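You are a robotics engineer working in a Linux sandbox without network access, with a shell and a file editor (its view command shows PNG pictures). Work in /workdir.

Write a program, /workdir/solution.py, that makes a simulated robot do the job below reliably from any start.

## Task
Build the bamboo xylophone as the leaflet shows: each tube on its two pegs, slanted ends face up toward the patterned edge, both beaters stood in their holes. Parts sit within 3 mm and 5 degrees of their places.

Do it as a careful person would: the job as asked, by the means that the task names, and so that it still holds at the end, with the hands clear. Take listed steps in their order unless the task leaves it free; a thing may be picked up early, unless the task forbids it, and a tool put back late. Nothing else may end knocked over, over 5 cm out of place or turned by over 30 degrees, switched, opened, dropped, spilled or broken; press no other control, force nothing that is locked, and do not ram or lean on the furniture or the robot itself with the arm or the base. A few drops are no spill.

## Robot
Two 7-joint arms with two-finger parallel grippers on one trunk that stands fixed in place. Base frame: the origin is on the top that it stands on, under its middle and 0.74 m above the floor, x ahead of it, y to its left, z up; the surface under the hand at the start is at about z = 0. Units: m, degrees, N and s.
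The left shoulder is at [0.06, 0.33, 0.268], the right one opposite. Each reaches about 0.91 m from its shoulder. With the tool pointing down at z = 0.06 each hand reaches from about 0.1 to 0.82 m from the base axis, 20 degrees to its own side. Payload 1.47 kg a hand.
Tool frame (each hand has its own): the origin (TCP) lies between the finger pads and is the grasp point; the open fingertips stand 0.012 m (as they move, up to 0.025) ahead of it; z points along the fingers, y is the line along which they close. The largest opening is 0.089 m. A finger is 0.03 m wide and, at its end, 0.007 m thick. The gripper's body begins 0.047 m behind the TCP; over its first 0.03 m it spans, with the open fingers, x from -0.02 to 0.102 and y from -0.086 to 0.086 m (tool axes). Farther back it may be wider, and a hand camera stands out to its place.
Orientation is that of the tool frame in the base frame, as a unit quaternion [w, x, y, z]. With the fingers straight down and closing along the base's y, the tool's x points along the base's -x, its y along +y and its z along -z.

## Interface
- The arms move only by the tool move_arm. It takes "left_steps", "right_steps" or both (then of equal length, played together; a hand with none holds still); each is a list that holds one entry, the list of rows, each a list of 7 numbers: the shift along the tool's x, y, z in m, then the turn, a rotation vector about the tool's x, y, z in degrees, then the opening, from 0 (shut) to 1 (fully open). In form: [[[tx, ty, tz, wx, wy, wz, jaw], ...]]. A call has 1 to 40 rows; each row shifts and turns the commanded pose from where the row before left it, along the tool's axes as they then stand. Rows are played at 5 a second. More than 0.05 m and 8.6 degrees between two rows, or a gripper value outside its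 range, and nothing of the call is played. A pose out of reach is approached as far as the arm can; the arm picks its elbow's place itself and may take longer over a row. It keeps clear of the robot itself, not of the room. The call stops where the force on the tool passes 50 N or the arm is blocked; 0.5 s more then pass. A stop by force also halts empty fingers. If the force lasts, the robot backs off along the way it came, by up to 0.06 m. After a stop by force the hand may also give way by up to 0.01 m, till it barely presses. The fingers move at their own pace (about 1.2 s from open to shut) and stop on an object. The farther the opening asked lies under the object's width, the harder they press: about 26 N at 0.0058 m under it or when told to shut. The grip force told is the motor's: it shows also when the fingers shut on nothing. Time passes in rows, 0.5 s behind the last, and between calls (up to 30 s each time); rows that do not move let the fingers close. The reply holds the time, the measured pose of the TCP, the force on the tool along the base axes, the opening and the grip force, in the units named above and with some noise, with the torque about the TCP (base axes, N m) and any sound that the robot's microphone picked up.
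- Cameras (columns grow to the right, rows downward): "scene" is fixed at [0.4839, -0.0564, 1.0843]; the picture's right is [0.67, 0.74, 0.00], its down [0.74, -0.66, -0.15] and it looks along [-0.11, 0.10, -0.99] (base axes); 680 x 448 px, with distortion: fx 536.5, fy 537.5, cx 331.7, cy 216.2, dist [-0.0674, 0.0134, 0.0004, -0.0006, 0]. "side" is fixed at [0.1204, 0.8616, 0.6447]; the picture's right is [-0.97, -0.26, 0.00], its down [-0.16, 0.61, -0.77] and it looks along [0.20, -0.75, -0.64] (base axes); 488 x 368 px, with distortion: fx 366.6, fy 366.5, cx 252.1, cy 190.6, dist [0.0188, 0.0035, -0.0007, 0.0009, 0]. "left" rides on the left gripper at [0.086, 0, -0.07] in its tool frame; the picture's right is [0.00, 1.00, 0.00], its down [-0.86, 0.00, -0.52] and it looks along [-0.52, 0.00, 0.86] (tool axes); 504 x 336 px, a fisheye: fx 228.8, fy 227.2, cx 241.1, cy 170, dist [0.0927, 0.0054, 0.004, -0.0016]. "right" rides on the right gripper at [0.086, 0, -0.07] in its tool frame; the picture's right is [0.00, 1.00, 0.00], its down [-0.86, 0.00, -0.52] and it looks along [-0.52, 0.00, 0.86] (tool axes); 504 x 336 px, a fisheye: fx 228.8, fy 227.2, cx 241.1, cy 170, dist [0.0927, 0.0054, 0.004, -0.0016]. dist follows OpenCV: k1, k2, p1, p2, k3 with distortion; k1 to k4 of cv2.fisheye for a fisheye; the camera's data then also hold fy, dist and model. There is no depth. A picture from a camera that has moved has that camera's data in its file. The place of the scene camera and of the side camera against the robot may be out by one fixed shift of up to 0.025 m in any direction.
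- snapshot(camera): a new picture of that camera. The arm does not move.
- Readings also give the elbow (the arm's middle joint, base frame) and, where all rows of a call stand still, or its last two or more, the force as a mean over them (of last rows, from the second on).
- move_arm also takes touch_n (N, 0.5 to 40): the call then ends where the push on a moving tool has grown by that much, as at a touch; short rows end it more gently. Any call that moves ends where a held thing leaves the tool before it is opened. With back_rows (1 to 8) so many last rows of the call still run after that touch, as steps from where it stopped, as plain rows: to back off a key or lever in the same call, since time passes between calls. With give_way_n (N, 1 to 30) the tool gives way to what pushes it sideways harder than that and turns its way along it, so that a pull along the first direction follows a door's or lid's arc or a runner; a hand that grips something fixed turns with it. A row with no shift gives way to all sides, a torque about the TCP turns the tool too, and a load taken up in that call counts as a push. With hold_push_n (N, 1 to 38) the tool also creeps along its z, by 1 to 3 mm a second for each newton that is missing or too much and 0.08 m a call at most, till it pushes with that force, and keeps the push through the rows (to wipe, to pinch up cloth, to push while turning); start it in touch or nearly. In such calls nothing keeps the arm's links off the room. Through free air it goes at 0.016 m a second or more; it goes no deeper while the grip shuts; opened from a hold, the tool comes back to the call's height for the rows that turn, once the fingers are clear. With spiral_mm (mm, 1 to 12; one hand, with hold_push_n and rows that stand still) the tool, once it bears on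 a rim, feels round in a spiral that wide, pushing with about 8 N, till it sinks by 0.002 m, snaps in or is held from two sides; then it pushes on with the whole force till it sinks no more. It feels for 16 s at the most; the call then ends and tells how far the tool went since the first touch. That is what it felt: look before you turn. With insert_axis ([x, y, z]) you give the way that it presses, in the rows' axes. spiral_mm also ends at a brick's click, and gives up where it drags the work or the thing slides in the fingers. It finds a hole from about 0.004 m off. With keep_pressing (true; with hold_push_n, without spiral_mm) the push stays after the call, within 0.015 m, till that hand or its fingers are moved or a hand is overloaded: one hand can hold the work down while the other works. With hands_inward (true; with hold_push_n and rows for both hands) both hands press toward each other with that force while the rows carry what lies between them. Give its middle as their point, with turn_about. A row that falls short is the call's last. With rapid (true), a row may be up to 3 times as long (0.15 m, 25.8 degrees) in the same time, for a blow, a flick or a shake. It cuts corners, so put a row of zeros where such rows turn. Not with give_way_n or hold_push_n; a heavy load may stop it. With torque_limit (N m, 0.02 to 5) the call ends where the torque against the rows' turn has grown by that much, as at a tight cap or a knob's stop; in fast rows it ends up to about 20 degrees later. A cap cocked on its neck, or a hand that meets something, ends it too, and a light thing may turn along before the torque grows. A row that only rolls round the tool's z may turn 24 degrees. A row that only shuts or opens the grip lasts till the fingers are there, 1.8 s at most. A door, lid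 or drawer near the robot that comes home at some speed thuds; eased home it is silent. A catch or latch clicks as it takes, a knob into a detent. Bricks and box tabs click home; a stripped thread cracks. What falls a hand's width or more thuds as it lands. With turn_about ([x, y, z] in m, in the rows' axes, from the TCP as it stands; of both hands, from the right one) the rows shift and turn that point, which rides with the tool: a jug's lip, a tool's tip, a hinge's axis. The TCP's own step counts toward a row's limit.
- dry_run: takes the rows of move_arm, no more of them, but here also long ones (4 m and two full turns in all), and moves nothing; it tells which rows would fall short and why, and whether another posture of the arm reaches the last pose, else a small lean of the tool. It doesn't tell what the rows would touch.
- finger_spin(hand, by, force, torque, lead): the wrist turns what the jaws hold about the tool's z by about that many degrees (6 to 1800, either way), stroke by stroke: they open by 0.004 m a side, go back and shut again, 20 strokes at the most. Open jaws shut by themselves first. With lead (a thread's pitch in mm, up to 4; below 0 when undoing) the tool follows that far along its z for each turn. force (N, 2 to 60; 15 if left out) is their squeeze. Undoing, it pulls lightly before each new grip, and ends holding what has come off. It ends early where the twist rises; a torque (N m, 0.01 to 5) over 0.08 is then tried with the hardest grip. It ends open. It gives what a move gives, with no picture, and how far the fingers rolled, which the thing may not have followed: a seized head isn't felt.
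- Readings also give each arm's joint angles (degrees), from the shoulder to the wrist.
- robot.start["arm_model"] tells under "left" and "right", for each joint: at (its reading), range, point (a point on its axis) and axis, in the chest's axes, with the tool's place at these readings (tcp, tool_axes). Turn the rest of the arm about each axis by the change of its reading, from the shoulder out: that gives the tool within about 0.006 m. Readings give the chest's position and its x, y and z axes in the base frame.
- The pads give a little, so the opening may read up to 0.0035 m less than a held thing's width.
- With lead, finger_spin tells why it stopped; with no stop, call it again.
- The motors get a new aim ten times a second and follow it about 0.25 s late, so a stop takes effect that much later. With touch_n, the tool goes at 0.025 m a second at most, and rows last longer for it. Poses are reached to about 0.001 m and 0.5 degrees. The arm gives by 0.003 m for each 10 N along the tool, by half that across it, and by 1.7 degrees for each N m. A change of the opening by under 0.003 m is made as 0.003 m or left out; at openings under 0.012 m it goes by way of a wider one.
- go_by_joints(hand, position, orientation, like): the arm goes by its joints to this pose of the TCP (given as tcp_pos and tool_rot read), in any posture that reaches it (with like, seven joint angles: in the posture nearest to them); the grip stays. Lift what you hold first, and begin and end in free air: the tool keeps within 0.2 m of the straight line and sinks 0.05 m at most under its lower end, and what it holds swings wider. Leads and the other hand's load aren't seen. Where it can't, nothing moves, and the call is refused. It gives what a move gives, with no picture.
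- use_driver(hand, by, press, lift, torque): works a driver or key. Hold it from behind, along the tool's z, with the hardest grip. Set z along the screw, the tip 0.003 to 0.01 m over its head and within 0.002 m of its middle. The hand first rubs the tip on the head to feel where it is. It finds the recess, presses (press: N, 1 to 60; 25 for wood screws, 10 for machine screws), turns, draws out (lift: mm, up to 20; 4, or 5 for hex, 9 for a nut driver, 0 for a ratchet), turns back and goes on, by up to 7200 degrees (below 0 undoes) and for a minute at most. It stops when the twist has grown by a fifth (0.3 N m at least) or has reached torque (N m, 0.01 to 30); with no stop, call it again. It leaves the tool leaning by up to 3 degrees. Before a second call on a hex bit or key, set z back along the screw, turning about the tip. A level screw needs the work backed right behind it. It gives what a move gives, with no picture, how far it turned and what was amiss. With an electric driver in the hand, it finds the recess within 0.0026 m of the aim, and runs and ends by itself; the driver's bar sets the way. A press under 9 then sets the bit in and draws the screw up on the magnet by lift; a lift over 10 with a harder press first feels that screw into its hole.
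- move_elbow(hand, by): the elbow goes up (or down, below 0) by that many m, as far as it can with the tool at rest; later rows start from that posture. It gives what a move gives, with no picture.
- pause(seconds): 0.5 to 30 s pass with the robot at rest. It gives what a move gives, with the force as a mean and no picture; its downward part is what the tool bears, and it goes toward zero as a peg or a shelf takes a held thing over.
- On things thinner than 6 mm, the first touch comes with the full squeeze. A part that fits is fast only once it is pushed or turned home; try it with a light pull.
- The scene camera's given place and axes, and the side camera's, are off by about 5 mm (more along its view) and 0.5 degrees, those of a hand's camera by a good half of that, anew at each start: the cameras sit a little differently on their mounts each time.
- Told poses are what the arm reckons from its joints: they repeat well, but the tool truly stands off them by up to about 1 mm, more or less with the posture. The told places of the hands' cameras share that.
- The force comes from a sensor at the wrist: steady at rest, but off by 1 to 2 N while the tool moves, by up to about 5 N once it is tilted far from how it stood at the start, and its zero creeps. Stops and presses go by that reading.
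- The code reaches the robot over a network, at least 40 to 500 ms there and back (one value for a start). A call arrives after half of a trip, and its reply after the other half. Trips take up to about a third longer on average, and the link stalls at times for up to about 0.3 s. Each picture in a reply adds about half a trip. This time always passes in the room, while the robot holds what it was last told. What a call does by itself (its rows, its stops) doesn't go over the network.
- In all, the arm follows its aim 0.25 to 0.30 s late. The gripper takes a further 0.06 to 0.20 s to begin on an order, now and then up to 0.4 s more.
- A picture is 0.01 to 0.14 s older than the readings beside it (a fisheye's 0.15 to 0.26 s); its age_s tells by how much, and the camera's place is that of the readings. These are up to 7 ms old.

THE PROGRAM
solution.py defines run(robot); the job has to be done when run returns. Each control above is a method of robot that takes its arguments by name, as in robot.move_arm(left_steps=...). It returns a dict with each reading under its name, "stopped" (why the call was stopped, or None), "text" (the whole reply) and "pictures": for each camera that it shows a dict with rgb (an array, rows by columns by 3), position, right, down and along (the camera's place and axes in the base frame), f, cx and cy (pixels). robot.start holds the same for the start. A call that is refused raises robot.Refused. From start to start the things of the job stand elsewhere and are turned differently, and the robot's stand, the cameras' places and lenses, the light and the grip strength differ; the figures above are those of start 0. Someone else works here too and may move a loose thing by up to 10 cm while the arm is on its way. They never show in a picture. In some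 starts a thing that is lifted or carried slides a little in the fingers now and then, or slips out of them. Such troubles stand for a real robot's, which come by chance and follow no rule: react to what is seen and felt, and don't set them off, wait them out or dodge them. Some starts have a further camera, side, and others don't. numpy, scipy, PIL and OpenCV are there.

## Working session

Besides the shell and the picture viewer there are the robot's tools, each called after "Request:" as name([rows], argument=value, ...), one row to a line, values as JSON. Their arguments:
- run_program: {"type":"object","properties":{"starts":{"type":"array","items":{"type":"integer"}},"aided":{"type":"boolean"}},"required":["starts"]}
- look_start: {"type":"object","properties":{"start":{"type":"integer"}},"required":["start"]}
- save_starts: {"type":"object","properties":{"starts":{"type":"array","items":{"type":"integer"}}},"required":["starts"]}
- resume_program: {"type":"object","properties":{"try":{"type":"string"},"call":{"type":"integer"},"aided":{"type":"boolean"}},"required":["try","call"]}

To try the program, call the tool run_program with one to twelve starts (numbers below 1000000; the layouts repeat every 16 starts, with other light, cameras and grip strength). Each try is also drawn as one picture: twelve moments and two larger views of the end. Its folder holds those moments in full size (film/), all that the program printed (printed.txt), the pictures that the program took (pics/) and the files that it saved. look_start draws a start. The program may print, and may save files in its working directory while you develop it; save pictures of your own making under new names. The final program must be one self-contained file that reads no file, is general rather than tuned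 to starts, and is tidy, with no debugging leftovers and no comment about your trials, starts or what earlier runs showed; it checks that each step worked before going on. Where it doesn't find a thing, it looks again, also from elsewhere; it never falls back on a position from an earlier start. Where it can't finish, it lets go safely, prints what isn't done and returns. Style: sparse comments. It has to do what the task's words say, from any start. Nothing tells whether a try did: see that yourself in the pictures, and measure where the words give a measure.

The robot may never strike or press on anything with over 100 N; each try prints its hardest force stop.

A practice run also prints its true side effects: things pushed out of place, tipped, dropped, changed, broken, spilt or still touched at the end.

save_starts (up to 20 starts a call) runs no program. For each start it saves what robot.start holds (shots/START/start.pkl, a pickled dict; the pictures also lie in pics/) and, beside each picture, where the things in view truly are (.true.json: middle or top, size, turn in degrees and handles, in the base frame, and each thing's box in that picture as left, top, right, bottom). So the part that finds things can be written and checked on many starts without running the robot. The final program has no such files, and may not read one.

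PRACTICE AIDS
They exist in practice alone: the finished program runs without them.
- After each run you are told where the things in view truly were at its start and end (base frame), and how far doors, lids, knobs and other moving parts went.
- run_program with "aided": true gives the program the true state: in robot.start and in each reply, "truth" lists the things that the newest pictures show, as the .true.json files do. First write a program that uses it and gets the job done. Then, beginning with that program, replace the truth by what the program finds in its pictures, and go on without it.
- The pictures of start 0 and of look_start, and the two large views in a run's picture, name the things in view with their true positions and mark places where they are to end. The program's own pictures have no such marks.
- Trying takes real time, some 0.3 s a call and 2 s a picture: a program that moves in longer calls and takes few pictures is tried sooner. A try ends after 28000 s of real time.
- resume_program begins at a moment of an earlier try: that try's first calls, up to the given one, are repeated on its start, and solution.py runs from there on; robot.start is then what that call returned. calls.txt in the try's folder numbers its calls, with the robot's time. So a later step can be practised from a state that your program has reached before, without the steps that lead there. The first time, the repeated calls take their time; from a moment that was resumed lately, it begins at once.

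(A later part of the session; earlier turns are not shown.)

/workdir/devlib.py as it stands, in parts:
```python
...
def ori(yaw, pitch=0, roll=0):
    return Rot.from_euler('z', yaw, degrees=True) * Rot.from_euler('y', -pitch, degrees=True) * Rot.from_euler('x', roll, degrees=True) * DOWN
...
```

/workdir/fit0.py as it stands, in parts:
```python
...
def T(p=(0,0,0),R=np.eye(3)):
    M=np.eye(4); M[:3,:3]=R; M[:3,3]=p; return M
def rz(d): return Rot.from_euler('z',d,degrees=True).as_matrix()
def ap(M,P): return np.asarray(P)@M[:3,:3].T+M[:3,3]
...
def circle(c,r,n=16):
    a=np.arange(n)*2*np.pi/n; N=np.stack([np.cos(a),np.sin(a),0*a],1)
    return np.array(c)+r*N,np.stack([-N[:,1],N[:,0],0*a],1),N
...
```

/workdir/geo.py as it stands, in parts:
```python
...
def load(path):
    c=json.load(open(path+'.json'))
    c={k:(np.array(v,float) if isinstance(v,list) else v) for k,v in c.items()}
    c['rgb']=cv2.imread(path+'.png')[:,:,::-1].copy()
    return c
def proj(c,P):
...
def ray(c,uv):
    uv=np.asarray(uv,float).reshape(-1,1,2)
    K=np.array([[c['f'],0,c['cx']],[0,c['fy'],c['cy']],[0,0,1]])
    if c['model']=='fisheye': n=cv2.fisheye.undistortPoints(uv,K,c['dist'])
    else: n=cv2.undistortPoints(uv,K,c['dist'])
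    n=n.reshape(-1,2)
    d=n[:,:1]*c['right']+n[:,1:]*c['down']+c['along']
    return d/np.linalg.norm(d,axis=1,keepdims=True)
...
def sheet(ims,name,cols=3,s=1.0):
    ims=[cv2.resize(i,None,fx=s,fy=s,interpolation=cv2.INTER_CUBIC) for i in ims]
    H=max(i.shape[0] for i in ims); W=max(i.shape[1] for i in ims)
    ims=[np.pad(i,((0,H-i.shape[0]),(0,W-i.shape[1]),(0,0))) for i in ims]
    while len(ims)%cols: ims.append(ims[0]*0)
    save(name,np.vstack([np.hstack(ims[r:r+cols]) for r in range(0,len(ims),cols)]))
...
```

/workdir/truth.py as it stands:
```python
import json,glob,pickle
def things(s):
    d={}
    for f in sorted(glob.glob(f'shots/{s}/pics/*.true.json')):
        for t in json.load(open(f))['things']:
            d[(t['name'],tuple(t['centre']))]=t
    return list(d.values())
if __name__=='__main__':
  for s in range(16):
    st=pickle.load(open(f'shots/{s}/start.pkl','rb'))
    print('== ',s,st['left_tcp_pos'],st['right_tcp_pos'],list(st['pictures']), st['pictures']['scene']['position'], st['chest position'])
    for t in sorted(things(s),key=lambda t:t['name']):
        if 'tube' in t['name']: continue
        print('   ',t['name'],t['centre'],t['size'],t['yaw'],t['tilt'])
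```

Request:
run_program(starts=[5,0,4,14,6,8])

```text
start 5: the program ran to its end; ended at 110 s after 63 calls; force stops 0; side effects: none; picture: runs/005_start5/film.png
truly, at the start (base frame, m): xylophone board middle [0.434, -0.011, 0.009], turned 174.0 degrees; trestle middle [0.311, -0.285, 0.07], turned -111.0 degrees; beater middle [0.357, -0.17, 0.063], turned -111.0 degrees; trestle middle [0.356, -0.303, 0.07], turned -111.0 degrees; beater middle [0.402, -0.187, 0.063], turned -111.0 degrees; pink banded bamboo tube middle [0.29, 0.327, 0.009], turned -98.0 degrees; purple banded bamboo tube middle [0.105, -0.234, 0.009], turned -71.0 degrees; blue banded bamboo tube middle [0.328, 0.221, 0.009], turned -91.0 degrees; teal banded bamboo tube middle [0.274, 0.45, 0.009], turned -102.0 degrees; green banded bamboo tube middle [0.128, -0.029, 0.009], turned 138.0 degrees; yellow banded bamboo tube middle [0.237, 0.16, 0.009], turned -107.0 degrees; orange banded bamboo tube middle [0.311, 0.391, 0.009], turned -90.0 degrees; red banded bamboo tube middle [0.335, 0.277, 0.009], turned -90.0 degrees; trestle stand middle [0.339, -0.281, 0.009], turned -111.0 degrees; lantern leaflet middle [0.551, -0.38, 0.133], turned 90.0 degrees; xylophone leaflet middle [0.553, 0.374, 0.133], turned -92.0 degrees
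truly, at the end (base frame, m): xylophone board middle [0.434, -0.011, 0.009], turned 174.0 degrees; trestle middle [0.311, -0.285, 0.07], turned -111.0 degrees; beater middle [0.357, -0.17, 0.063], turned -111.0 degrees; trestle middle [0.356, -0.303, 0.07], turned -111.0 degrees; beater middle [0.402, -0.187, 0.063], turned -111.0 degrees; pink banded bamboo tube middle [0.29, 0.327, 0.009], turned -98.0 degrees; purple banded bamboo tube middle [0.105, -0.234, 0.009], turned -71.0 degrees; blue banded bamboo tube middle [0.328, 0.221, 0.009], turned -91.0 degrees; teal banded bamboo tube middle [0.274, 0.45, 0.009], turned -102.0 degrees; green banded bamboo tube middle [0.128, -0.029, 0.009], turned 138.0 degrees; yellow banded bamboo tube middle [0.237, 0.16, 0.009], turned -107.0 degrees; orange banded bamboo tube middle [0.311, 0.391, 0.009], turned -90.0 degrees; red banded bamboo tube middle [0.335, 0.277, 0.009], turned -90.0 degrees; trestle stand middle [0.339, -0.281, 0.009], turned -111.0 degrees; urn handle middle [0.27, 0.808, 0.045], turned -90.0 degrees; urn handle middle [0.27, 0.873, 0.045], turned -90.0 degrees
-0.08  0.06] err [-0.9 -0.2  0.3] [ 0.44 -0.5   0.04] [47.2, -11.8, 7.8, 162.1, 3.0, 29.1, 32.3] [0.2, -0.7, 0.6] 0.0 None
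grip right 0.018 0.0181 0.0 [0.2, 0.2, 0.0] 86.0
go right [ 0.24  -0.08   0.032] err [-0.1 -0.1  0.3] [-0.25  0.07  0.04] [46.4, -4.8, 8.2, 161.7, 1.7, 23.3, 33.1] [0.2, -0.2, 0.2] 0.0181 None
go right [ 0.24 -0.08  0.01] err [ 0.5  0.1 15.5] [-0.25  0.07  0.04] [46.2, -3.1, 8.3, 161.8, 1.1, 21.5, 33.5] [0.0, 0.0, 0.3] 0.0181 stopped in row 8 (right hand): the force on the tool changed by as much as was asked; the commanded pose now lies on the row's line, as far along as the tool got
touch [  0.5   0.2 -34.5] [-0.25  0.07  0.04] [0.1, 0.2, 0.3] 91.2
go right [ 0.24 -0.08  0.06] err [-0.7 -0.7 -0.4] [0.23 0.04 0.04] [46.7, -11.5, 8.1, 161.7, 3.8, 29.6, 31.4] [0.6, -0.3, -0.1] 0.0181 None
grip right 0.03 0.03 0.1 [0.4, -0.1, -0.2] 94.0
go right [ 0.24  -0.08   0.032] err [-0.3  0.7  0.2] [ 0.04 -0.23 -0.55] [45.9, -4.9, 8.9, 162.0, 1.7, 22.7, 33.7] [0.2, -0.3, 0.1] 0.03 None
go right [ 0.24 -0.08  0.01] err [-0.1  0.7 15. ] [ 0.04 -0.23  0.04] [45.7, -3.1, 9.0, 162.1, 1.1, 20.8, 33.6] [0.3, 0.3, 0.5] 0.03 stopped in row 10 (right hand): the force on the tool changed by as much as was asked; the commanded pose now lies on the row's line, as far along as the tool got
touch [ -0.1   0.6 -35. ] [ 0.04 -0.23  0.04] [0.2, 0.1, 0.2] 99.5
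go right [ 0.24 -0.08  0.06] err [ 0.1 -0.1 -0.3] [0.07 0.25 0.04] [46.2, -11.2, 8.6, 161.3, 3.9, 29.9, 31.3] [0.3, 0.6, 0.0] 0.03 None
grip right 0.05 0.05 0.1 [0.1, 0.3, -0.4] 102.4
go right [ 0.24  -0.08   0.032] err [0.2 0.3 0.7] [ 0.02 -0.11 -0.08] [45.4, -5.0, 9.4, 161.9, 1.9, 23.0, 33.1] [0.2, -0.3, 0.6] 0.05 None
go right [ 0.24 -0.08  0.01] err [ 0.6 -0.3 12.9] [ 0.02 -0.11 -0.08] [45.0, -2.7, 9.5, 162.1, 1.1, 20.5, 33.5] [0.4, 0.3, 0.7] 0.05 stopped in row 12 (right hand): the force on the tool changed by as much as was asked; the commanded pose now lies on the row's line, as far along as the tool got
touch [  0.6  -0.2 -37.1] [ 0.02 -0.11 -0.08] [0.5, 0.1, 0.6] 108.4
go right [ 0.24 -0.08  0.06] err [-0.5 -0.4 -0.1] [ 0.17 -0.32  0.04] [45.6, -11.6, 9.5, 161.7, 3.6, 29.5, 31.8] [0.5, 0.8, 0.4] 0.05 None
dth: 0.05
right_finger_force: 0.1
right_joint angles: [45.6, -11.6, 9.5, 161.7, 3.6, 29.5, 31.8]
right_elbow: [0.048, -0.33, 0.5651]
right joints allow a turn about the tool's z of: [150.0, -220.0]
chest position: [-0.0, -0.0001, 0.268]
chest axes: [[1.0, 0.0, 0.0], [0.0, 1.0, 0.0], [0.0, 0.0, 1.0]]

start 0: the program ran to its end; ended at 46 s after 29 calls; force stops 0; side effects: none; picture: runs/005_start0/film.png
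truly, at the start (base frame, m): xylophone board middle [0.464, -0.017, 0.009], turned -174.0 degrees; trestle middle [0.354, -0.297, 0.07], turned -86.0 degrees; beater middle [0.347, -0.172, 0.063], turned -86.0 degrees; trestle middle [0.402, -0.293, 0.07], turned -86.0 degrees; beater middle [0.395, -0.169, 0.063], turned -86.0 degrees; pink banded bamboo tube middle [0.368, 0.17, 0.009], turned 101.0 degrees; purple banded bamboo tube middle [0.216, -0.312, 0.009], turned 117.0 degrees; blue banded bamboo tube middle [0.171, 0.168, 0.009], turned -79.0 degrees; teal banded bamboo tube middle [0.29, 0.495, 0.009], turned -128.0 degrees; green banded bamboo tube middle [0.226, -0.169, 0.009], turned -143.0 degrees; yellow banded bamboo tube middle [0.166, -0.011, 0.009], turned -128.0 degrees; orange banded bamboo tube middle [0.313, 0.368, 0.009], turned -98.0 degrees; red banded bamboo tube middle [0.319, 0.316, 0.009], turned -87.0 degrees; lantern leaflet middle [0.551, -0.38, 0.133], turned 90.0 degrees; trestle stand middle [0.377, -0.282, 0.009], turned -86.0 degrees; grooved post middle [0.715, 0.175, 0.073], turned 90.0 degrees
truly, at the end (base frame, m): xylophone board middle [0.464, -0.017, 0.009], turned -174.0 degrees; trestle middle [0.354, -0.297, 0.07], turned -86.0 degrees; beater middle [0.347, -0.172, 0.063], turned -86.0 degrees; trestle middle [0.402, -0.293, 0.07], turned -86.0 degrees; beater middle [0.395, -0.169, 0.063], turned -86.0 degrees; pink banded bamboo tube middle [0.368, 0.17, 0.009], turned 101.0 degrees; purple banded bamboo tube middle [0.216, -0.312, 0.009], turned 117.0 degrees; blue banded bamboo tube middle [0.171, 0.168, 0.009], turned -79.0 degrees; teal banded bamboo tube middle [0.29, 0.495, 0.009], turned -128.0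 degrees; green banded bamboo tube middle [0.226, -0.169, 0.009], turned -143.0 degrees; yellow banded bamboo tube middle [0.166, -0.011, 0.009], turned -128.0 degrees; orange banded bamboo tube middle [0.313, 0.368, 0.009], turned -98.0 degrees; red banded bamboo tube middle [0.319, 0.316, 0.009], turned -87.0 degrees; urn handle middle [0.27, 0.808, 0.045], turned -90.0 degrees; urn handle middle [0.27, 0.873, 0.045], turned -90.0 degrees; handle stand middle [0.27, 0.84, 0.01], turned -90.0 degrees
go left [0.5443 0.0487 0.4   ] err [-0.1  0.1  0.3] [ 0.   -0.11  0.  ] [9.6, 23.6, 31.2, 60.3, -12.1, 98.9, -143.3] [0.0, 0.4, 0.3] 0.0889 None
go right [ 0.4184 -0.3321  0.4   ] err [-0.2 -0.2 -0.7] [ 0.   -0.11  0.  ] [-59.4, -32.1, 40.4, 109.1, 20.3, 96.0, 158.6] [-0.1, -0.1, 0.3] 0.0889 None
jump left [0.19 0.81 0.45] [-74.  10.  -1.  67.   0. 102.   0.] [-69.5, 10.2, -6.4, 67.4, 1.0, 102.4, -0.5] None
jump right [0.36 0.06 0.38] [ 55. -15.  -9. 117.  23.  56. -54.] [51.4, -14.5, -6.4, 117.1, 23.6, 56.8, -54.5] None
jump right [ 0.36 -0.19  0.38] [ 26. -37. -15. 131.  22.  78. -80.] [26.3, -36.7, -15.4, 130.6, 21.4, 78.4, -79.7] None
jump right [ 0.36 -0.46  0.38] [ -35.  -15.   -6.  110.   23.  105. -128.] [-35.1, -15.3, -5.4, 110.3, 22.6, 104.7, -127.9] None
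jump right [ 0.3  -0.72  0.38] [ -69.   24.    5.   61.   13.  123. -150.] [-68.8, 23.6, 4.2, 61.7, 13.0, 122.3, -150.3] None
jump right [ 0.19 -0.81  0.45] [-74.  10.  -1.  67.   0. 102.   0.] [-70.0, 9.9, -5.9, 67.8, 1.1, 102.1, -0.3] None
jump left [ 0.36 -0.06  0.38] [ 55. -15.  -9. 117.  23.  56. -54.] [53.6, -14.6, -8.3, 117.3, 23.2, 56.4, -54.2] None
jump left [0.36 0.19 0.38] [ 26. -37. -15. 131.  22.  78. -80.] [26.3, -36.7, -15.4, 130.6, 21.4, 78.2, -79.9] None
jump left [0.36 0.46 0.38] [ -35.  -15.   -6.  110.   23.  105. -128.] [-33.9, -15.5, -6.4, 110.4, 22.5, 104.4, -127.7] None
jump left [0.3  0.72 0.38] [ -69.   24.    5.   61.   13.  123. -150.] [-69.5, 23.7, 5.2, 61.4, 12.9, 122.4, -150.1] None
jump left [0.19 0.81 0.45] [-74.  10.  -1.  67.   0. 102.   0.] [-67.4, 10.5, -9.1, 66.9, 1.8, 102.7, -1.0] None

start 4: the program ran to its end; ended at 47 s after 29 calls; force stops 0; side effects: none; picture: runs/005_start4/film.png
truly, at the start (base frame, m): xylophone board middle [0.439, -0.217, 0.009], turned -21.0 degrees; trestle middle [0.345, -0.519, 0.07], turned -90.0 degrees; beater middle [0.346, -0.394, 0.063], turned -90.0 degrees; trestle middle [0.393, -0.519, 0.07], turned -90.0 degrees; beater middle [0.394, -0.394, 0.063], turned -90.0 degrees; pink banded bamboo tube middle [0.314, 0.089, 0.009], turned -97.0 degrees; purple banded bamboo tube middle [0.114, -0.481, 0.009], turned 107.0 degrees; blue banded bamboo tube middle [0.169, -0.171, 0.009], turned -81.0 degrees; teal banded bamboo tube middle [0.132, 0.115, 0.009], turned 77.0 degrees; green banded bamboo tube middle [0.2, -0.62, 0.009], turned -162.0 degrees; yellow banded bamboo tube middle [0.138, -0.09, 0.009], turned 69.0 degrees; orange banded bamboo tube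 middle [0.232, 0.315, 0.009], turned 123.0 degrees; red banded bamboo tube middle [0.194, 0.018, 0.009], turned 97.0 degrees; xylophone leaflet middle [0.556, 0.161, 0.133], turned -88.0 degrees; grooved post middle [0.715, 0.015, 0.073], turned 90.0 degrees; grooved post middle [0.715, -0.025, 0.073], turned 90.0 degrees
truly, at the end (base frame, m): xylophone board middle [0.439, -0.217, 0.009], turned -21.0 degrees; trestle middle [0.345, -0.519, 0.07], turned -90.0 degrees; beater middle [0.346, -0.394, 0.063], turned -90.0 degrees; trestle middle [0.393, -0.519, 0.07], turned -90.0 degrees; beater middle [0.394, -0.394, 0.063], turned -90.0 degrees; pink banded bamboo tube middle [0.314, 0.089, 0.009], turned -97.0 degrees; purple banded bamboo tube middle [0.114, -0.481, 0.009], turned 107.0 degrees; blue banded bamboo tube middle [0.169, -0.171, 0.009], turned -81.0 degrees; teal banded bamboo tube middle [0.132, 0.115, 0.009], turned 77.0 degrees; green banded bamboo tube middle [0.2, -0.62, 0.009], turned -162.0 degrees; yellow banded bamboo tube middle [0.138, -0.09, 0.009], turned 69.0 degrees; orange banded bamboo tube middle [0.232, 0.315, 0.009], turned 123.0 degrees; red banded bamboo tube middle [0.194, 0.018, 0.009], turned 97.0 degrees; urn handle middle [0.27, 0.673, 0.045], turned -90.0 degrees; lion lid middle [0.265, 0.765, 0.032], turned -125.0 degrees; brass urn middle [0.375, 0.75, 0.051], turned -70.0 degrees
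go left [ 0.4627 -0.0013  0.4   ] err [-0.2  0.3 -0.7] [ 0.    0.11 -0.11] [27.8, 11.5, 13.9, 74.9, -2.7, 93.9, -138.8] [0.2, -0.3, -0.3] 0.0887 None
go right [ 0.186  -0.7102  0.4   ] err [ 0.3  0.4 -0.4] [0. 0. 0.] [-77.4, -13.6, 4.8, 102.9, 1.2, 90.6, 107.3] [0.2, 0.2, 0.0] 0.0887 None
jump left [0.19 0.81 0.45] [-74.  10.  -1.  67.   0. 102.   0.] [-68.8, 10.5, -7.5, 67.0, 1.5, 102.7, -0.6] None
jump right [0.36 0.06 0.38] [ 55. -15.  -9. 117.  23.  56. -54.] [53.2, -14.6, -7.9, 117.3, 23.2, 56.4, -54.3] None
jump right [ 0.36 -0.19  0.38] [ 26. -37. -15. 131.  22.  78. -80.] [26.2, -36.7, -15.1, 130.6, 21.4, 78.3, -79.6] None
jump right [ 0.36 -0.46  0.38] [ -35.  -15.   -6.  110.   23.  105. -128.] [-35.5, -15.2, -4.9, 110.2, 22.7, 104.8, -128.2] None
jump right [ 0.3  -0.72  0.38] [ -69.   24.    5.   61.   13.  123. -150.] [-69.0, 23.7, 4.4, 61.6, 13.3, 122.5, -150.1] None
jump right [ 0.19 -0.81  0.45] [-74.  10.  -1.  67.   0. 102.   0.] [-67.9, 10.5, -8.5, 67.1, 1.6, 102.6, -1.1] None
jump left [ 0.36 -0.06  0.38] [ 55. -15.  -9. 117.  23.  56. -54.] [53.8, -14.6, -8.4, 117.3, 23.2, 56.5, -54.2] None
jump left [0.36 0.19 0.38] [ 26. -37. -15. 131.  22.  78. -80.] [26.3, -36.6, -15.4, 130.6, 21.7, 78.3, -80.1] None
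jump left [0.36 0.46 0.38] [ -35.  -15.   -6.  110.   23.  105. -128.] [-35.0, -15.1, -5.3, 110.1, 22.7, 104.9, -128.1] None
jump left [0.3  0.72 0.38] [ -69.   24.    5.   61.   13.  123. -150.] [-68.9, 23.9, 4.3, 61.3, 13.3, 122.7, -150.0] None
jump left [0.19 0.81 0.45] [-74.  10.  -1.  67.   0. 102.   0.] [-69.7, 10.2, -6.2, 67.3, 1.1, 102.7, -0.6] None

start 14: the program ran to its end; ended at 40 s after 29 calls; force stops 0; side effects: none; picture: runs/005_start14/film.png
truly, at the start (base frame, m): xylophone board middle [0.306, 0.231, 0.009], turned 175.0 degrees; trestle middle [0.326, -0.026, 0.07], turned -98.0 degrees; beater middle [0.345, 0.097, 0.063], turned -98.0 degrees; trestle middle [0.373, -0.033, 0.07], turned -98.0 degrees; beater middle [0.392, 0.09, 0.063], turned -98.0 degrees; pink banded bamboo tube middle [0.294, 0.57, 0.009], turned -102.0 degrees; purple banded bamboo tube middle [0.118, 0.009, 0.009], turned 130.0 degrees; blue banded bamboo tube middle [0.288, 0.427, 0.009], turned -99.0 degrees; teal banded bamboo tube middle [0.23, 0.675, 0.009], turned 35.0 degrees; green banded bamboo tube middle [0.189, -0.175, 0.009], turned -14.0 degrees; yellow banded bamboo tube middle [0.262, 0.376, 0.009], turned -85.0 degrees; orange banded bamboo tube middle [0.131, 0.506, 0.009], turned -68.0 degrees; red banded bamboo tube middle [0.335, 0.486, 0.009], turned -87.0 degrees; lantern leaflet middle [0.551, -0.18, 0.133], turned 90.0 degrees; trestle stand middle [0.351, -0.016, 0.009], turned -98.0 degrees; lantern roof middle [0.75, 0.02, 0.031], turned 90.0 degrees
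truly, at the end (base frame, m): xylophone board middle [0.306, 0.231, 0.009], turned 175.0 degrees; trestle middle [0.326, -0.026, 0.07], turned -98.0 degrees; beater middle [0.345, 0.097, 0.063], turned -98.0 degrees; trestle middle [0.373, -0.033, 0.07], turned -98.0 degrees; beater middle [0.392, 0.09, 0.063], turned -98.0 degrees; pink banded bamboo tube middle [0.294, 0.57, 0.009], turned -102.0 degrees; purple banded bamboo tube middle [0.118, 0.009, 0.009], turned 130.0 degrees; blue banded bamboo tube middle [0.288, 0.427, 0.009], turned -99.0 degrees; teal banded bamboo tube middle [0.23, 0.675, 0.009], turned 35.0 degrees; green banded bamboo tube middle [0.189, -0.175, 0.009], turned -14.0 degrees; yellow banded bamboo tube middle [0.262, 0.376, 0.009], turned -85.0 degrees; orange banded bamboo tube middle [0.131, 0.506, 0.009], turned -68.0 degrees; red banded bamboo tube middle [0.335, 0.486, 0.009], turned -87.0 degrees
go left [0.0969 0.7282 0.4   ] err [ 0.3 -0.5 -0.1] [0. 0. 0.] [-82.5, -13.6, -1.8, 102.9, -0.4, 90.8, 95.6] [0.1, 0.1, 0.2] 0.0888 None
go right [0.463  0.0008 0.4   ] err [ 0.4 -0.1 -1. ] [0. 0. 0.] [28.6, 11.6, 13.0, 74.8, -2.6, 93.9, -138.9] [0.0, 0.0, -0.4] 0.0888 None
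jump left [0.19 0.81 0.45] [-74.  10.  -1.  67.   0. 102.   0.] [-73.3, 10.4, -1.8, 67.1, 0.3, 102.6, -0.3] None
jump right [0.36 0.06 0.38] [ 55. -15.  -9. 117.  23.  56. -54.] [53.2, -14.6, -8.1, 117.2, 23.4, 56.5, -54.1] None
jump right [ 0.36 -0.19  0.38] [ 26. -37. -15. 131.  22.  78. -80.] [26.2, -36.8, -15.2, 130.8, 21.6, 78.0, -79.8] None
jump right [ 0.36 -0.46  0.38] [ -35.  -15.   -6.  110.   23.  105. -128.] [-35.3, -15.2, -5.3, 110.2, 22.8, 104.8, -128.3] None
jump right [ 0.3  -0.72  0.38] [ -69.   24.    5.   61.   13.  123. -150.] [-68.4, 23.3, 3.7, 62.1, 13.3, 122.2, -150.2] None
jump right [ 0.19 -0.81  0.45] [-74.  10.  -1.  67.   0. 102.   0.] [-66.7, 10.4, -10.0, 67.2, 2.1, 102.5, -1.0] None
jump left [ 0.36 -0.06  0.38] [ 55. -15.  -9. 117.  23.  56. -54.] [53.0, -14.5, -7.7, 117.1, 23.2, 56.8, -54.1] None
jump left [0.36 0.19 0.38] [ 26. -37. -15. 131.  22.  78. -80.] [26.4, -36.6, -15.3, 130.5, 21.3, 78.4, -79.6] None
jump left [0.36 0.46 0.38] [ -35.  -15.   -6.  110.   23.  105. -128.] [-35.3, -15.3, -5.2, 110.3, 22.8, 104.7, -127.8] None
jump left [0.3  0.72 0.38] [ -69.   24.    5.   61.   13.  123. -150.] [-68.8, 23.9, 4.0, 61.3, 13.4, 122.7, -150.0] None
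jump left [0.19 0.81 0.45] [-74.  10.  -1.  67.   0. 102.   0.] [-67.8, 10.5, -8.6, 67.1, 1.6, 102.6, -1.0] None

start 6: the program ran to its end; ended at 44 s after 29 calls; force stops 0; side effects: none; picture: runs/005_start6/film.png
truly, at the start (base frame, m): xylophone board middle [0.377, 0.101, 0.009], turned -82.0 degrees; trestle middle [0.356, -0.26, 0.07], turned -84.0 degrees; beater middle [0.344, -0.136, 0.063], turned -84.0 degrees; trestle middle [0.404, -0.255, 0.07], turned -84.0 degrees; beater middle [0.392, -0.131, 0.063], turned -84.0 degrees; pink banded bamboo tube middle [0.209, 0.291, 0.009], turned -54.0 degrees; purple banded bamboo tube middle [0.194, -0.027, 0.009], turned 24.0 degrees; blue banded bamboo tube middle [0.539, 0.035, 0.009], turned 158.0 degrees; teal banded bamboo tube middle [0.198, 0.568, 0.009], turned -62.0 degrees; green banded bamboo tube middle [0.113, -0.175, 0.009], turned 101.0 degrees; yellow banded bamboo tube middle [0.168, 0.137, 0.009], turned 11.0 degrees; orange banded bamboo tube middle [0.355, 0.449, 0.009], turned -74.0 degrees; red banded bamboo tube middle [0.284, 0.37, 0.009], turned -87.0 degrees; lantern leaflet middle [0.551, -0.28, 0.133], turned 90.0 degrees; grooved post middle [0.715, 0.275, 0.073], turned 90.0 degrees; xylophone leaflet middle [0.559, 0.48, 0.133], turned -90.0 degrees
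truly, at the end (base frame, m): xylophone board middle [0.377, 0.101, 0.009], turned -82.0 degrees; trestle middle [0.356, -0.26, 0.07], turned -84.0 degrees; beater middle [0.344, -0.136, 0.063], turned -84.0 degrees; trestle middle [0.404, -0.255, 0.07], turned -84.0 degrees; beater middle [0.392, -0.131, 0.063], turned -84.0 degrees; pink banded bamboo tube middle [0.209, 0.291, 0.009], turned -54.0 degrees; purple banded bamboo tube middle [0.194, -0.027, 0.009], turned 24.0 degrees; blue banded bamboo tube middle [0.539, 0.035, 0.009], turned 158.0 degrees; teal banded bamboo tube middle [0.198, 0.568, 0.009], turned -62.0 degrees; green banded bamboo tube middle [0.113, -0.175, 0.009], turned 101.0 degrees; yellow banded bamboo tube middle [0.168, 0.137, 0.009], turned 11.0 degrees; orange banded bamboo tube middle [0.355, 0.449, 0.009], turned -74.0 degrees; red banded bamboo tube middle [0.284, 0.37, 0.009], turned -87.0 degrees; urn handle middle [0.27, 0.908, 0.045], turned -90.0 degrees; urn handle middle [0.27, 0.973, 0.045], turned -90.0 degrees
go left [0.4717 0.2404 0.4   ] err [-0.2  0.1  0.2] [-0.11 -0.11  0.  ] [82.0, -20.4, -55.7, 98.4, -16.7, 93.2, -152.9] [-0.2, 0.0, -0.1] 0.0888 None
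go right [ 0.4215 -0.1909  0.4   ] err [ 0.2 -0.3  1. ] [ 0.11 -0.11  0.11] [82.7, -26.2, -45.5, 104.2, -18.4, 94.4, -141.2] [0.2, -0.2, -0.1] 0.0888 None
jump left [0.19 0.81 0.45] [-74.  10.  -1.  67.   0. 102.   0.] [-71.3, 10.0, -4.1, 67.6, 0.6, 102.3, -0.2] None
jump right [0.36 0.06 0.38] [ 55. -15.  -9. 117.  23.  56. -54.] [54.1, -14.7, -8.6, 117.3, 22.8, 56.4, -53.8] None
jump right [ 0.36 -0.19  0.38] [ 26. -37. -15. 131.  22.  78. -80.] [26.1, -36.7, -15.3, 130.7, 21.5, 78.3, -80.1] None
jump right [ 0.36 -0.46  0.38] [ -35.  -15.   -6.  110.   23.  105. -128.] [-35.0, -15.3, -5.5, 110.3, 22.7, 104.7, -128.2] None
jump right [ 0.3  -0.72  0.38] [ -69.   24.    5.   61.   13.  123. -150.] [-69.6, 24.0, 5.4, 61.3, 12.9, 122.6, -150.0] None
jump right [ 0.19 -0.81  0.45] [-74.  10.  -1.  67.   0. 102.   0.] [-69.5, 10.0, -6.3, 67.6, 1.0, 102.2, -0.6] None
jump left [ 0.36 -0.06  0.38] [ 55. -15.  -9. 117.  23.  56. -54.] [52.5, -14.5, -7.5, 117.2, 23.7, 56.6, -54.7] None
jump left [0.36 0.19 0.38] [ 26. -37. -15. 131.  22.  78. -80.] [26.4, -36.6, -15.2, 130.5, 21.4, 78.2, -79.6] None
jump left [0.36 0.46 0.38] [ -35.  -15.   -6.  110.   23.  105. -128.] [-35.1, -15.5, -5.3, 110.4, 22.7, 104.6, -127.7] None
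jump left [0.3  0.72 0.38] [ -69.   24.    5.   61.   13.  123. -150.] [-68.7, 23.5, 4.1, 62.0, 13.2, 122.2, -150.3] None
jump left [0.19 0.81 0.45] [-74.  10.  -1.  67.   0. 102.   0.] [-67.0, 10.4, -9.6, 67.3, 1.7, 102.5, -1.1] None

start 8: the program ran to its end; ended at 45 s after 29 calls; force stops 0; side effects: none; picture: runs/005_start8/film.png
truly, at the start (base frame, m): xylophone board middle [0.42, 0.11, 0.009], turned 91.0 degrees; trestle middle [0.365, -0.261, 0.07], turned -88.0 degrees; beater middle [0.363, -0.137, 0.063], turned -88.0 degrees; trestle middle [0.413, -0.26, 0.07], turned -88.0 degrees; beater middle [0.411, -0.135, 0.063], turned -88.0 degrees; pink banded bamboo tube middle [0.197, 0.474, 0.009], turned 74.0 degrees; purple banded bamboo tube middle [0.219, -0.046, 0.009], turned -3.0 degrees; blue banded bamboo tube middle [0.295, 0.311, 0.009], turned -110.0 degrees; teal banded bamboo tube middle [0.312, 0.533, 0.009], turned -93.0 degrees; green banded bamboo tube middle [0.192, -0.194, 0.009], turned -68.0 degrees; yellow banded bamboo tube middle [0.147, 0.174, 0.009], turned 33.0 degrees; orange banded bamboo tube middle [0.346, 0.608, 0.009], turned 75.0 degrees; red banded bamboo tube middle [0.319, 0.385, 0.009], turned -99.0 degrees; lantern leaflet middle [0.551, -0.28, 0.133], turned 90.0 degrees; trestle stand middle [0.389, -0.247, 0.009], turned -88.0 degrees; lantern roof middle [0.75, -0.08, 0.031], turned 90.0 degrees
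truly, at the end (base frame, m): xylophone board middle [0.42, 0.11, 0.009], turned 91.0 degrees; trestle middle [0.365, -0.261, 0.07], turned -88.0 degrees; beater middle [0.363, -0.137, 0.063], turned -88.0 degrees; trestle middle [0.413, -0.26, 0.07], turned -88.0 degrees; beater middle [0.411, -0.135, 0.063], turned -88.0 degrees; pink banded bamboo tube middle [0.197, 0.474, 0.009], turned 74.0 degrees; purple banded bamboo tube middle [0.219, -0.046, 0.009], turned -3.0 degrees; blue banded bamboo tube middle [0.295, 0.311, 0.009], turned -110.0 degrees; teal banded bamboo tube middle [0.312, 0.533, 0.009], turned -93.0 degrees; green banded bamboo tube middle [0.192, -0.194, 0.009], turned -68.0 degrees; yellow banded bamboo tube middle [0.147, 0.174, 0.009], turned 33.0 degrees; orange banded bamboo tube middle [0.346, 0.608, 0.009], turned 75.0 degrees; red banded bamboo tube middle [0.319, 0.385, 0.009], turned -99.0 degrees; urn handle middle [0.27, 0.908, 0.045], turned -90.0 degrees; urn handle middle [0.27, 0.973, 0.045], turned -90.0 degrees
go left [0.3544 0.1671 0.4   ] err [-0.1 -0.1  0.3] [ 0.   -0.11 -0.11] [62.2, -28.6, -23.1, 112.8, -10.9, 93.8, -139.1] [0.3, 0.2, 0.3] 0.0888 None
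go right [ 0.4281 -0.1757  0.4   ] err [ 0.  -0.3  0.3] [ 0.11 -0.11  0.  ] [82.5, -22.5, -46.1, 102.6, -16.0, 93.1, -142.3] [0.7, -0.4, -0.5] 0.0888 None
jump left [0.19 0.81 0.45] [-74.  10.  -1.  67.   0. 102.   0.] [-71.8, 10.4, -3.8, 67.1, 0.7, 102.5, -0.4] None
jump right [0.36 0.06 0.38] [ 55. -15.  -9. 117.  23.  56. -54.] [54.0, -14.6, -8.7, 117.3, 23.1, 56.4, -54.3] None
jump right [ 0.36 -0.19  0.38] [ 26. -37. -15. 131.  22.  78. -80.] [26.1, -36.9, -15.4, 130.8, 21.6, 78.2, -80.1] None
jump right [ 0.36 -0.46  0.38] [ -35.  -15.   -6.  110.   23.  105. -128.] [-35.4, -15.0, -5.2, 110.1, 22.7, 104.9, -128.4] None
jump right [ 0.3  -0.72  0.38] [ -69.   24.    5.   61.   13.  123. -150.] [-68.9, 23.7, 4.6, 61.6, 13.0, 122.5, -150.1] None
jump right [ 0.19 -0.81  0.45] [-74.  10.  -1.  67.   0. 102.   0.] [-66.5, 10.5, -10.1, 67.0, 1.7, 102.7, -1.1] None
jump left [ 0.36 -0.06  0.38] [ 55. -15.  -9. 117.  23.  56. -54.] [53.3, -14.6, -8.0, 117.3, 23.4, 56.6, -54.5] None
jump left [0.36 0.19 0.38] [ 26. -37. -15. 131.  22.  78. -80.] [26.4, -36.9, -15.6, 130.9, 21.6, 78.1, -79.8] None
jump left [0.36 0.46 0.38] [ -35.  -15.   -6.  110.   23.  105. -128.] [-35.8, -15.3, -4.9, 110.3, 22.8, 104.8, -128.3] None
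jump left [0.3  0.72 0.38] [ -69.   24.    5.   61.   13.  123. -150.] [-68.8, 24.0, 4.1, 61.2, 13.2, 122.7, -150.1] None
jump left [0.19 0.81 0.45] [-74.  10.  -1.  67.   0. 102.   0.] [-71.8, 10.3, -3.7, 67.2, 0.7, 102.4, -0.5] None
```

```bash
cd /workdir
sed -n '/^pause/,$p' runs/005_start5/printed.txt | head -16 | cut -c1-130
python3 -c "
import pickle
from geo import *
L=pickle.load(open('runs/005_start6/log.pkl','rb'))
sheet([L[i]['rgb'] for i in (0,1,2,4,5,6)],'a',3)
"
```

```text
pause [-0.9 -0.3  0.6] [ 0.15 -0.21 -0.08] [0.5, -0.2, -0.2] 60.3
pause [-0.9 -0.3  0.6] [ 0.15 -0.21 -0.08] [0.3, -0.3, -0.1] 61.8
go right [ 0.24 -0.08  0.06] err [ 0.5  0.4 -0.3] [-0.13  0.09 -0.19] [47.7, -10.9, 7.1, 161.1, 2.8, 30.0, 32.4] [0.1, 0.3, 0.2] 0
go right [ 0.24 -0.08  0.06] err [ 0.2 -0.5  0.4] [-0.13  0.09  0.39] [47.7, -11.3, 7.0, 161.3, 2.8, 30.2, 31.8] [0.0, -0.3, -0.1]
go right [ 0.24 -0.08  0.06] err [-0.3  0.4 -0.3] [-0.15  0.21 -0.08] [47.7, -11.0, 7.2, 161.2, 2.8, 30.0, 32.4] [0.1, -0.3, -0.2]
0 [-0.5  0.2  0. ] [-0.15  0.21 -0.08] [0.3, -0.2, -0.3] 66.8
0.0003 [-0.5  0.2  0. ] [-0.15  0.21 -0.08] [0.3, -0.3, -0.3] 68.2
0.0003 [-0.5  0.2  0. ] [-0.15  0.21 -0.08] [0.3, -0.2, -0.1] 69.6
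0.0003 [ 0.6  0.4 -0.1] [-0.15  0.21 -0.08] [0.2, -0.3, 0.2] 70.9
-0.0003 [ 0.6  0.4 -0.1] [-0.15  0.21 -0.08] [0.0, -0.1, 0.0] 72.3
-0.0003 [-0.4  0.4 -0.2] [-0.15  0.21 -0.08] [0.5, -0.1, 0.1] 73.7
-0.0003 [-0.3  0.4 -0.2] [-0.15  0.21 -0.08] [0.4, 0.0, 0.4] 75.1
grip right 0 0.0 21.3 [0.4, -0.3, -0.2] 77.5
go right [ 0.24  -0.08   0.032] err [ 0.5  0.2 -0.1] [-0.25  0.07  0.04] [47.0, -4.7, 7.6, 161.7, 1.5, 23.3, 33.2] [-0.1, 0.0, 0.0
go right [ 0.24 -0.08  0.01] err [ 0.2 -0.1 14.3] [-0.25  0.07  0.04] [46.8, -2.9, 7.7, 161.8, 1.0, 21.3, 33.6] [0.1, -0.1, 0.5] 0
touch [  0.2   0.  -35.6] [-0.25  0.07  0.04] [0.3, 0.0, 0.1] 83.0
```

View /workdir/v/a.png

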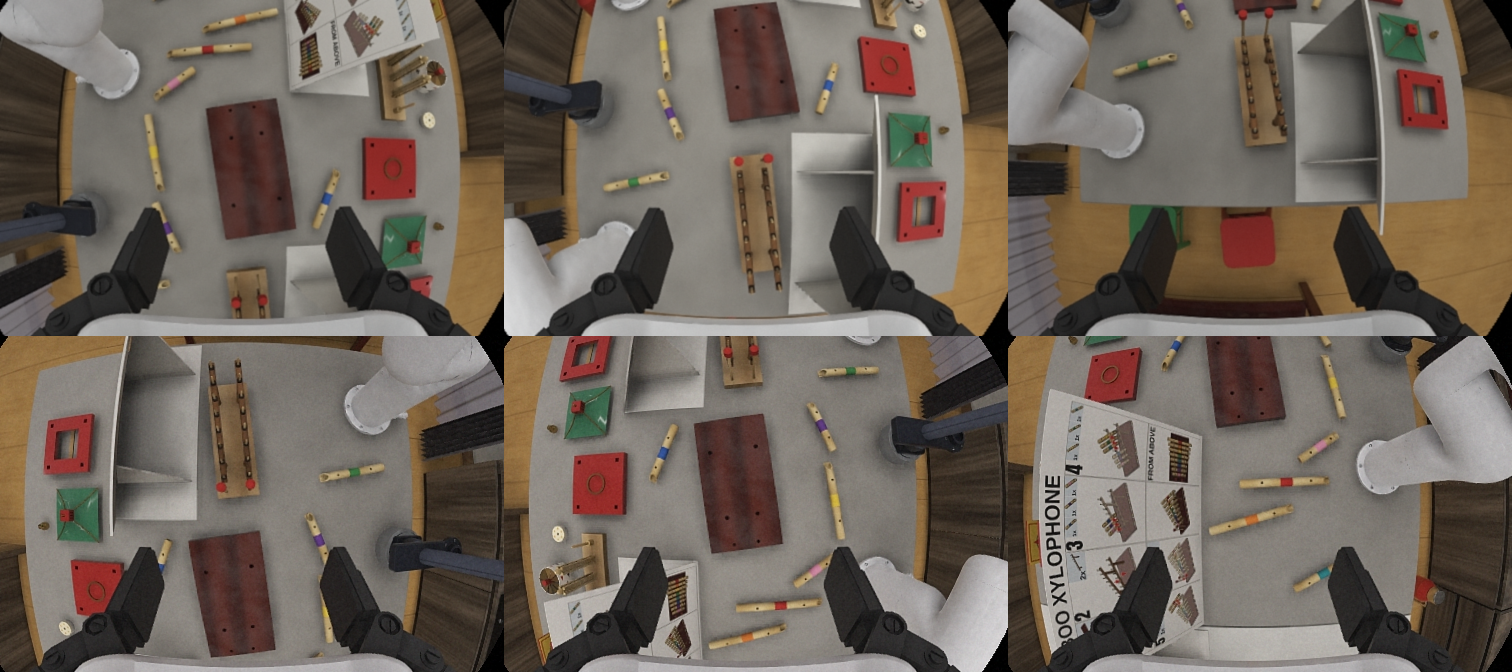

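```bash
cd /workdir
cat > l1.py <<'E'
from fit0 import *
from geo import ray
L=pickle.load(open('runs/005_start6/log.pkl','rb'))
def tri(obs):
    A=np.zeros((3,3));b=np.zeros(3)
    for i,uv in obs:
        d=ray(L[i],uv)[0]; P=np.eye(3)-np.outer(d,d); A+=P; b+=P@L[i]['position']
    return np.linalg.solve(A,b)
def onz(i,uv,z):
    d=ray(L[i],uv)[0]; return L[i]['position']+d*(z-L[i]['position'][2])/d[2]
np.set_printoptions(precision=3,suppress=True)
print('top corner',tri([(1,(373,96)),(4,(113,199))]),onz(2,(373,234),.265),onz(1,(373,96),.265))
print('base',onz(1,(288,133),.003),onz(4,(197,184),.003),onz(2,(284,23),.003),onz(2,(287,201),.003),onz(4,(200,10),0))
print('strut foot',onz(1,(301,171),.003),onz(2,(294,53),.003),onz(2,(299,162),.003))
print('strut top',tri([(1,(368,173)),(4,(116,130)),(2,(361,13))]))
print('xyl',onz(6,(194,99),0),onz(6,(194,286),0),onz(6,(43,55),.265),onz(0,(290,93),0),onz(0,(368,96),0))
Ms=[T([.551,-.28,0],rz(90)),T([.559,.48,0],rz(-90))]
out=[]
for i in (0,2,4,6):
    im=cv2.resize(L[i]['rgb'],None,fx=1.5,fy=1.5,interpolation=cv2.INTER_CUBIC)
    for M in Ms:
        def seg(a,b,col):
            for u in proj(L[i],ap(M,np.linspace(a,b,25))): cv2.circle(im,tuple(np.round((u+.5)*1.5-.5).astype(int)),1,col,-1)
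        yt=0.025
        for s in (-1,1):
            seg([s*.21,-.0965,0],[s*.21,yt,.265],(255,0,0)); seg([s*.21,-.0965,0],[s*.21,.0965,0],(0,255,0)); seg([s*.135,.085,0],[s*.135,-.012,.185],(0,0,255))
        seg([-.21,yt,.265],[.21,yt,.265],(255,0,0)); seg([-.21,-.0965,0],[.21,-.0965,0],(255,0,0)); seg([-.21,.0965,0],[.21,.0965,0],(0,255,0))
    out.append(im)
sheet(out,'a',2)
E
python3 l1.py
```

```text
top corner [ 0.497 -0.07   0.261] [ 0.497 -0.486  0.265] [ 0.498 -0.071  0.265]
base [ 0.459 -0.07   0.003] [ 0.454 -0.07   0.003] [ 0.46  -0.074  0.003] [ 0.458 -0.486  0.003] [ 0.459 -0.486  0.   ]
strut foot [ 0.487 -0.151  0.003] [ 0.479 -0.154  0.003] [ 0.483 -0.402  0.003]
strut top [ 0.551 -0.157  0.167]
xyl [0.464 0.267 0.   ] [0.467 0.688 0.   ] [0.607 0.277 0.265] [0.467 0.268 0.   ] [0.657 0.273 0.   ]
```

View /workdir/v/a.png

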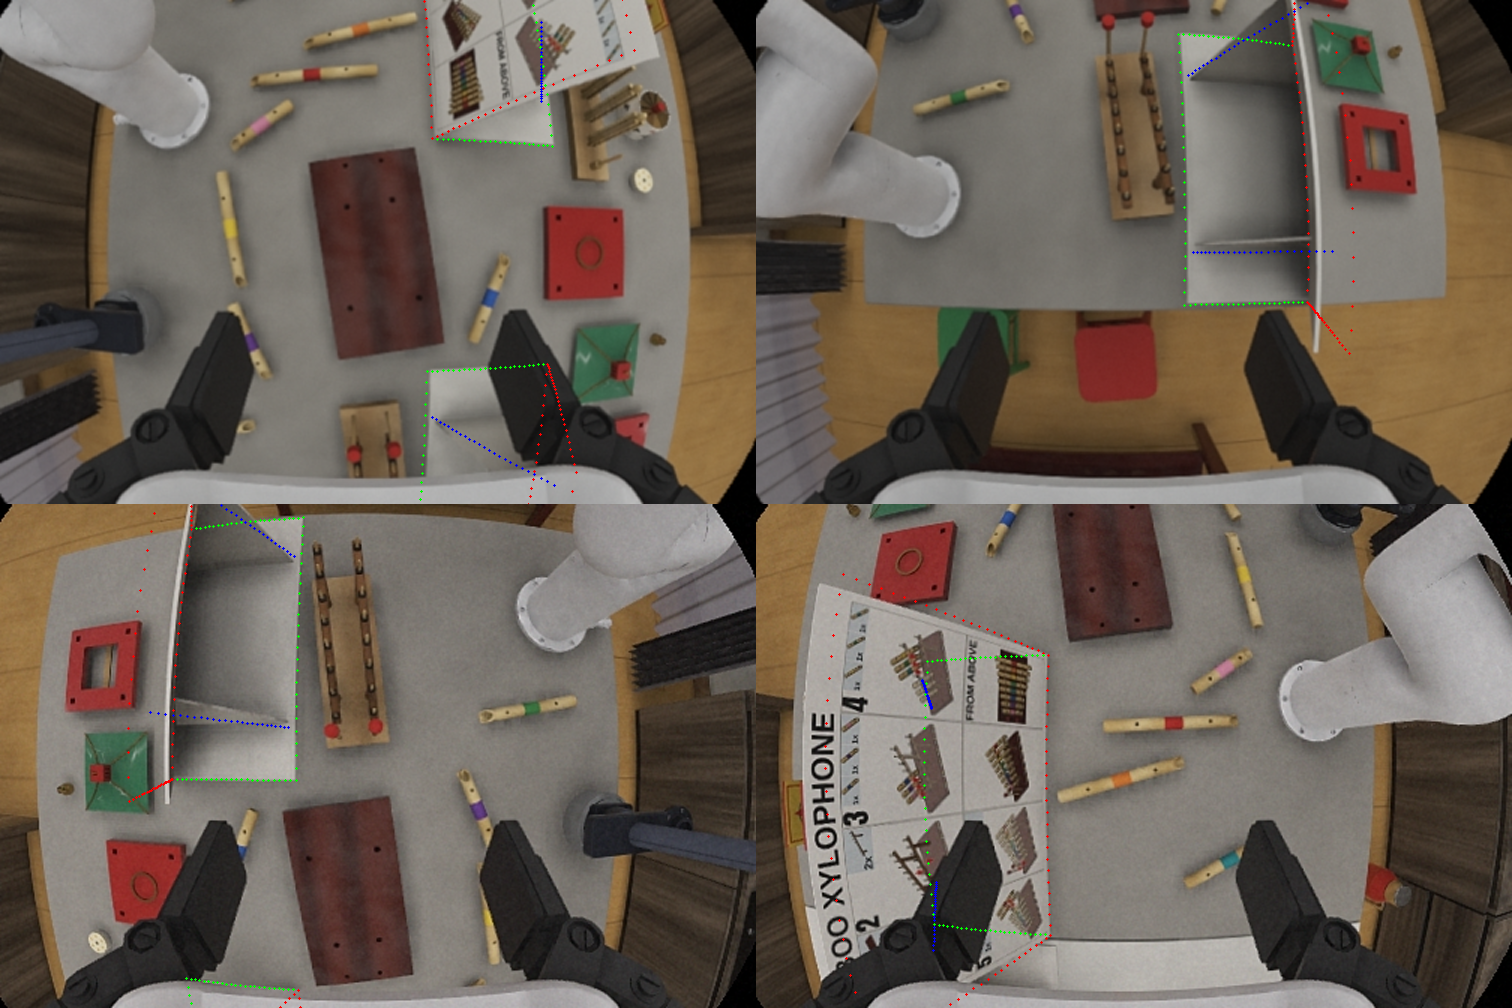

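```bash
cd /workdir
cat > c1.py <<'E'
from fit0 import *
import truth
from geo import load
np.set_printoptions(precision=2,suppress=True,linewidth=170)
def table(p):
    g=np.mgrid[0.1:0.46:0.01,-0.5:0.5:0.01].reshape(2,-1).T
    P=np.c_[g,np.zeros(len(g))]; uv=proj(p,P)
    ok=(uv[:,0]>20)&(uv[:,0]<480)&(uv[:,1]>5)&(uv[:,1]<200)
    if ok.sum()<100: return None
    im=cv2.GaussianBlur(p['rgb'].astype(np.float32),(0,0),1.5)
    return np.median(im[uv[ok,1].astype(int),uv[ok,0].astype(int)],0)
S={}
for s in range(16):
    Th=truth.things(s)
    try: L=pickle.load(open(f'runs/005_start{s}/log.pkl','rb'))
    except: L=[load(f'shots/{s}/pics/000_{h}') for h in ('right','left')]
    W=[]
    for p in L:
        w=table(p)
        if w is None: continue
        W.append(np.round(w).astype(int).tolist())
        im=cv2.GaussianBlur(p['rgb'].astype(np.float32),(0,0),0.7)
        def col(name,P):
            P=np.atleast_2d(P); uv=proj(p,P)
            if (uv[:,0]>20).all() and (uv[:,0]<480).all() and (uv[:,1]>5).all() and (uv[:,1]<200).all():
                c=np.median(cv2.remap(im,uv[None,:,0].astype(np.float32),uv[None,:,1].astype(np.float32),1)[0],0)
                l=np.log((c/w+0.08)/1.08); S.setdefault(name,[]).append([l.mean(),l[0]-l[1],l[1]-l[2],*(c/w)])
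        for t in Th:
            M=T(t['centre'],rz(t['yaw']))
            if 'tube' in t['name']:
                col(t['name'][:4],ap(M,[[0,y,0.003] for y in (-.005,0,.005)])); col('tube',ap(M,[[0,y,0.003] for y in (-.021,.021,.02)]))
            if 'board' in t['name']: col('board',ap(M,[[x,y,0.009] for x in (-.1,0,.1) for y in (-.05,0,.05)]))
            if 'stand' in t['name']: col('stand',ap(M,[[x,0,0.009] for x in (-.1,0,.1)]))
            if t['name']=='beater': col('head',ap(M,[0,0,.054]))
            if t['name']=='trestle': col('rail',ap(M,[[x,0,0.0065+x*8/28] for x in np.arange(-3,4)*.028]))
    print(s,W[::2] if len(W)>2 else W)
for k,v in S.items():
    v=np.array(v); print(k,len(v),'med',np.median(v,0),'p5',np.percentile(v[:,:3],5,0),'p95',np.percentile(v[:,:3],95,0))
E
python3 c1.py
```

```text
0 [[132, 131, 121], [132, 127, 116], [95, 92, 83], [101, 103, 94]]
1 [[150, 145, 130], [139, 129, 115]]
2 [[176, 157, 143], [154, 149, 141]]
3 [[115, 104, 93], [109, 107, 95]]
4 [[118, 110, 102], [123, 112, 103], [130, 131, 125], [141, 144, 139]]
5 [[136, 134, 125], [126, 123, 116], [142, 136, 125], [141, 136, 123]]
6 [[121, 117, 108], [114, 110, 104], [120, 114, 108], [122, 116, 108]]
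7 [[128, 117, 100], [139, 136, 123]]
8 [[104, 107, 102], [102, 104, 101], [133, 131, 123], [126, 125, 116]]
9 [[136, 128, 120], [131, 131, 126]]
10 [[139, 138, 135], [92, 93, 92]]
11 [[105, 93, 78], [94, 87, 78]]
12 [[109, 113, 108], [97, 95, 90]]
13 [[118, 116, 107], [100, 96, 85]]
14 [[115, 114, 108], [153, 152, 150], [146, 157, 164], [119, 130, 132]]
15 [[143, 132, 117], [127, 124, 114]]
pink 23 med [ 0.24  0.34 -0.21  1.48  1.06  1.32] p5 [ 0.02  0.3  -0.24] p95 [ 0.33  0.38 -0.19]
tube 183 med [0.15 0.09 0.26 1.36 1.25 0.95] p5 [-0.06  0.04  0.12] p95 [0.32 0.15 0.32]
blue 31 med [-0.34 -0.42 -0.58  0.4   0.65  1.21] p5 [-0.49 -0.48 -0.63] p95 [-0.15 -0.35 -0.51]
oran 21 med [-0.21  0.48  0.56  1.39  0.85  0.42] p5 [-0.3   0.44  0.51] p95 [-0.09  0.51  0.65]
red  24 med [-0.54  0.99  0.03  1.14  0.37  0.37] p5 [-0.7   0.87 -0.02] p95 [-0.39  1.06  0.06]
board 24 med [-0.6   0.28 -0.01  0.64  0.45  0.46] p5 [-0.7   0.2  -0.06] p95 [-0.41  0.35  0.02]
head 68 med [-0.44  0.96  0.02  1.24  0.43  0.42] p5 [-0.6   0.88 -0.04] p95 [-0.28  1.02  0.06]
gree 24 med [-0.39 -0.57  0.43  0.49  0.93  0.58] p5 [-0.57 -0.64  0.39] p95 [-0.27 -0.5   0.47]
yell 33 med [0.09 0.09 0.8  1.55 1.41 0.6 ] p5 [-0.02  0.05  0.61] p95 [0.22 0.12 0.88]
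rail 41 med [-0.43  0.23  0.25  0.79  0.63  0.47] p5 [-0.59  0.16  0.16] p95 [-0.23  0.29  0.31]
purp 22 med [-0.3   0.34 -0.69  0.72  0.49  1.06] p5 [-0.44  0.3  -0.75] p95 [-0.16  0.37 -0.6 ]
stand 18 med [-0.11  0.15  0.25  1.09  0.92  0.7 ] p5 [-0.27  0.11  0.19] p95 [0.03 0.18 0.27]
teal 15 med [-0.32 -0.79 -0.08  0.37  0.91  1.02] p5 [-0.52 -0.85 -0.12] p95 [-0.11 -0.32  0.02]
```

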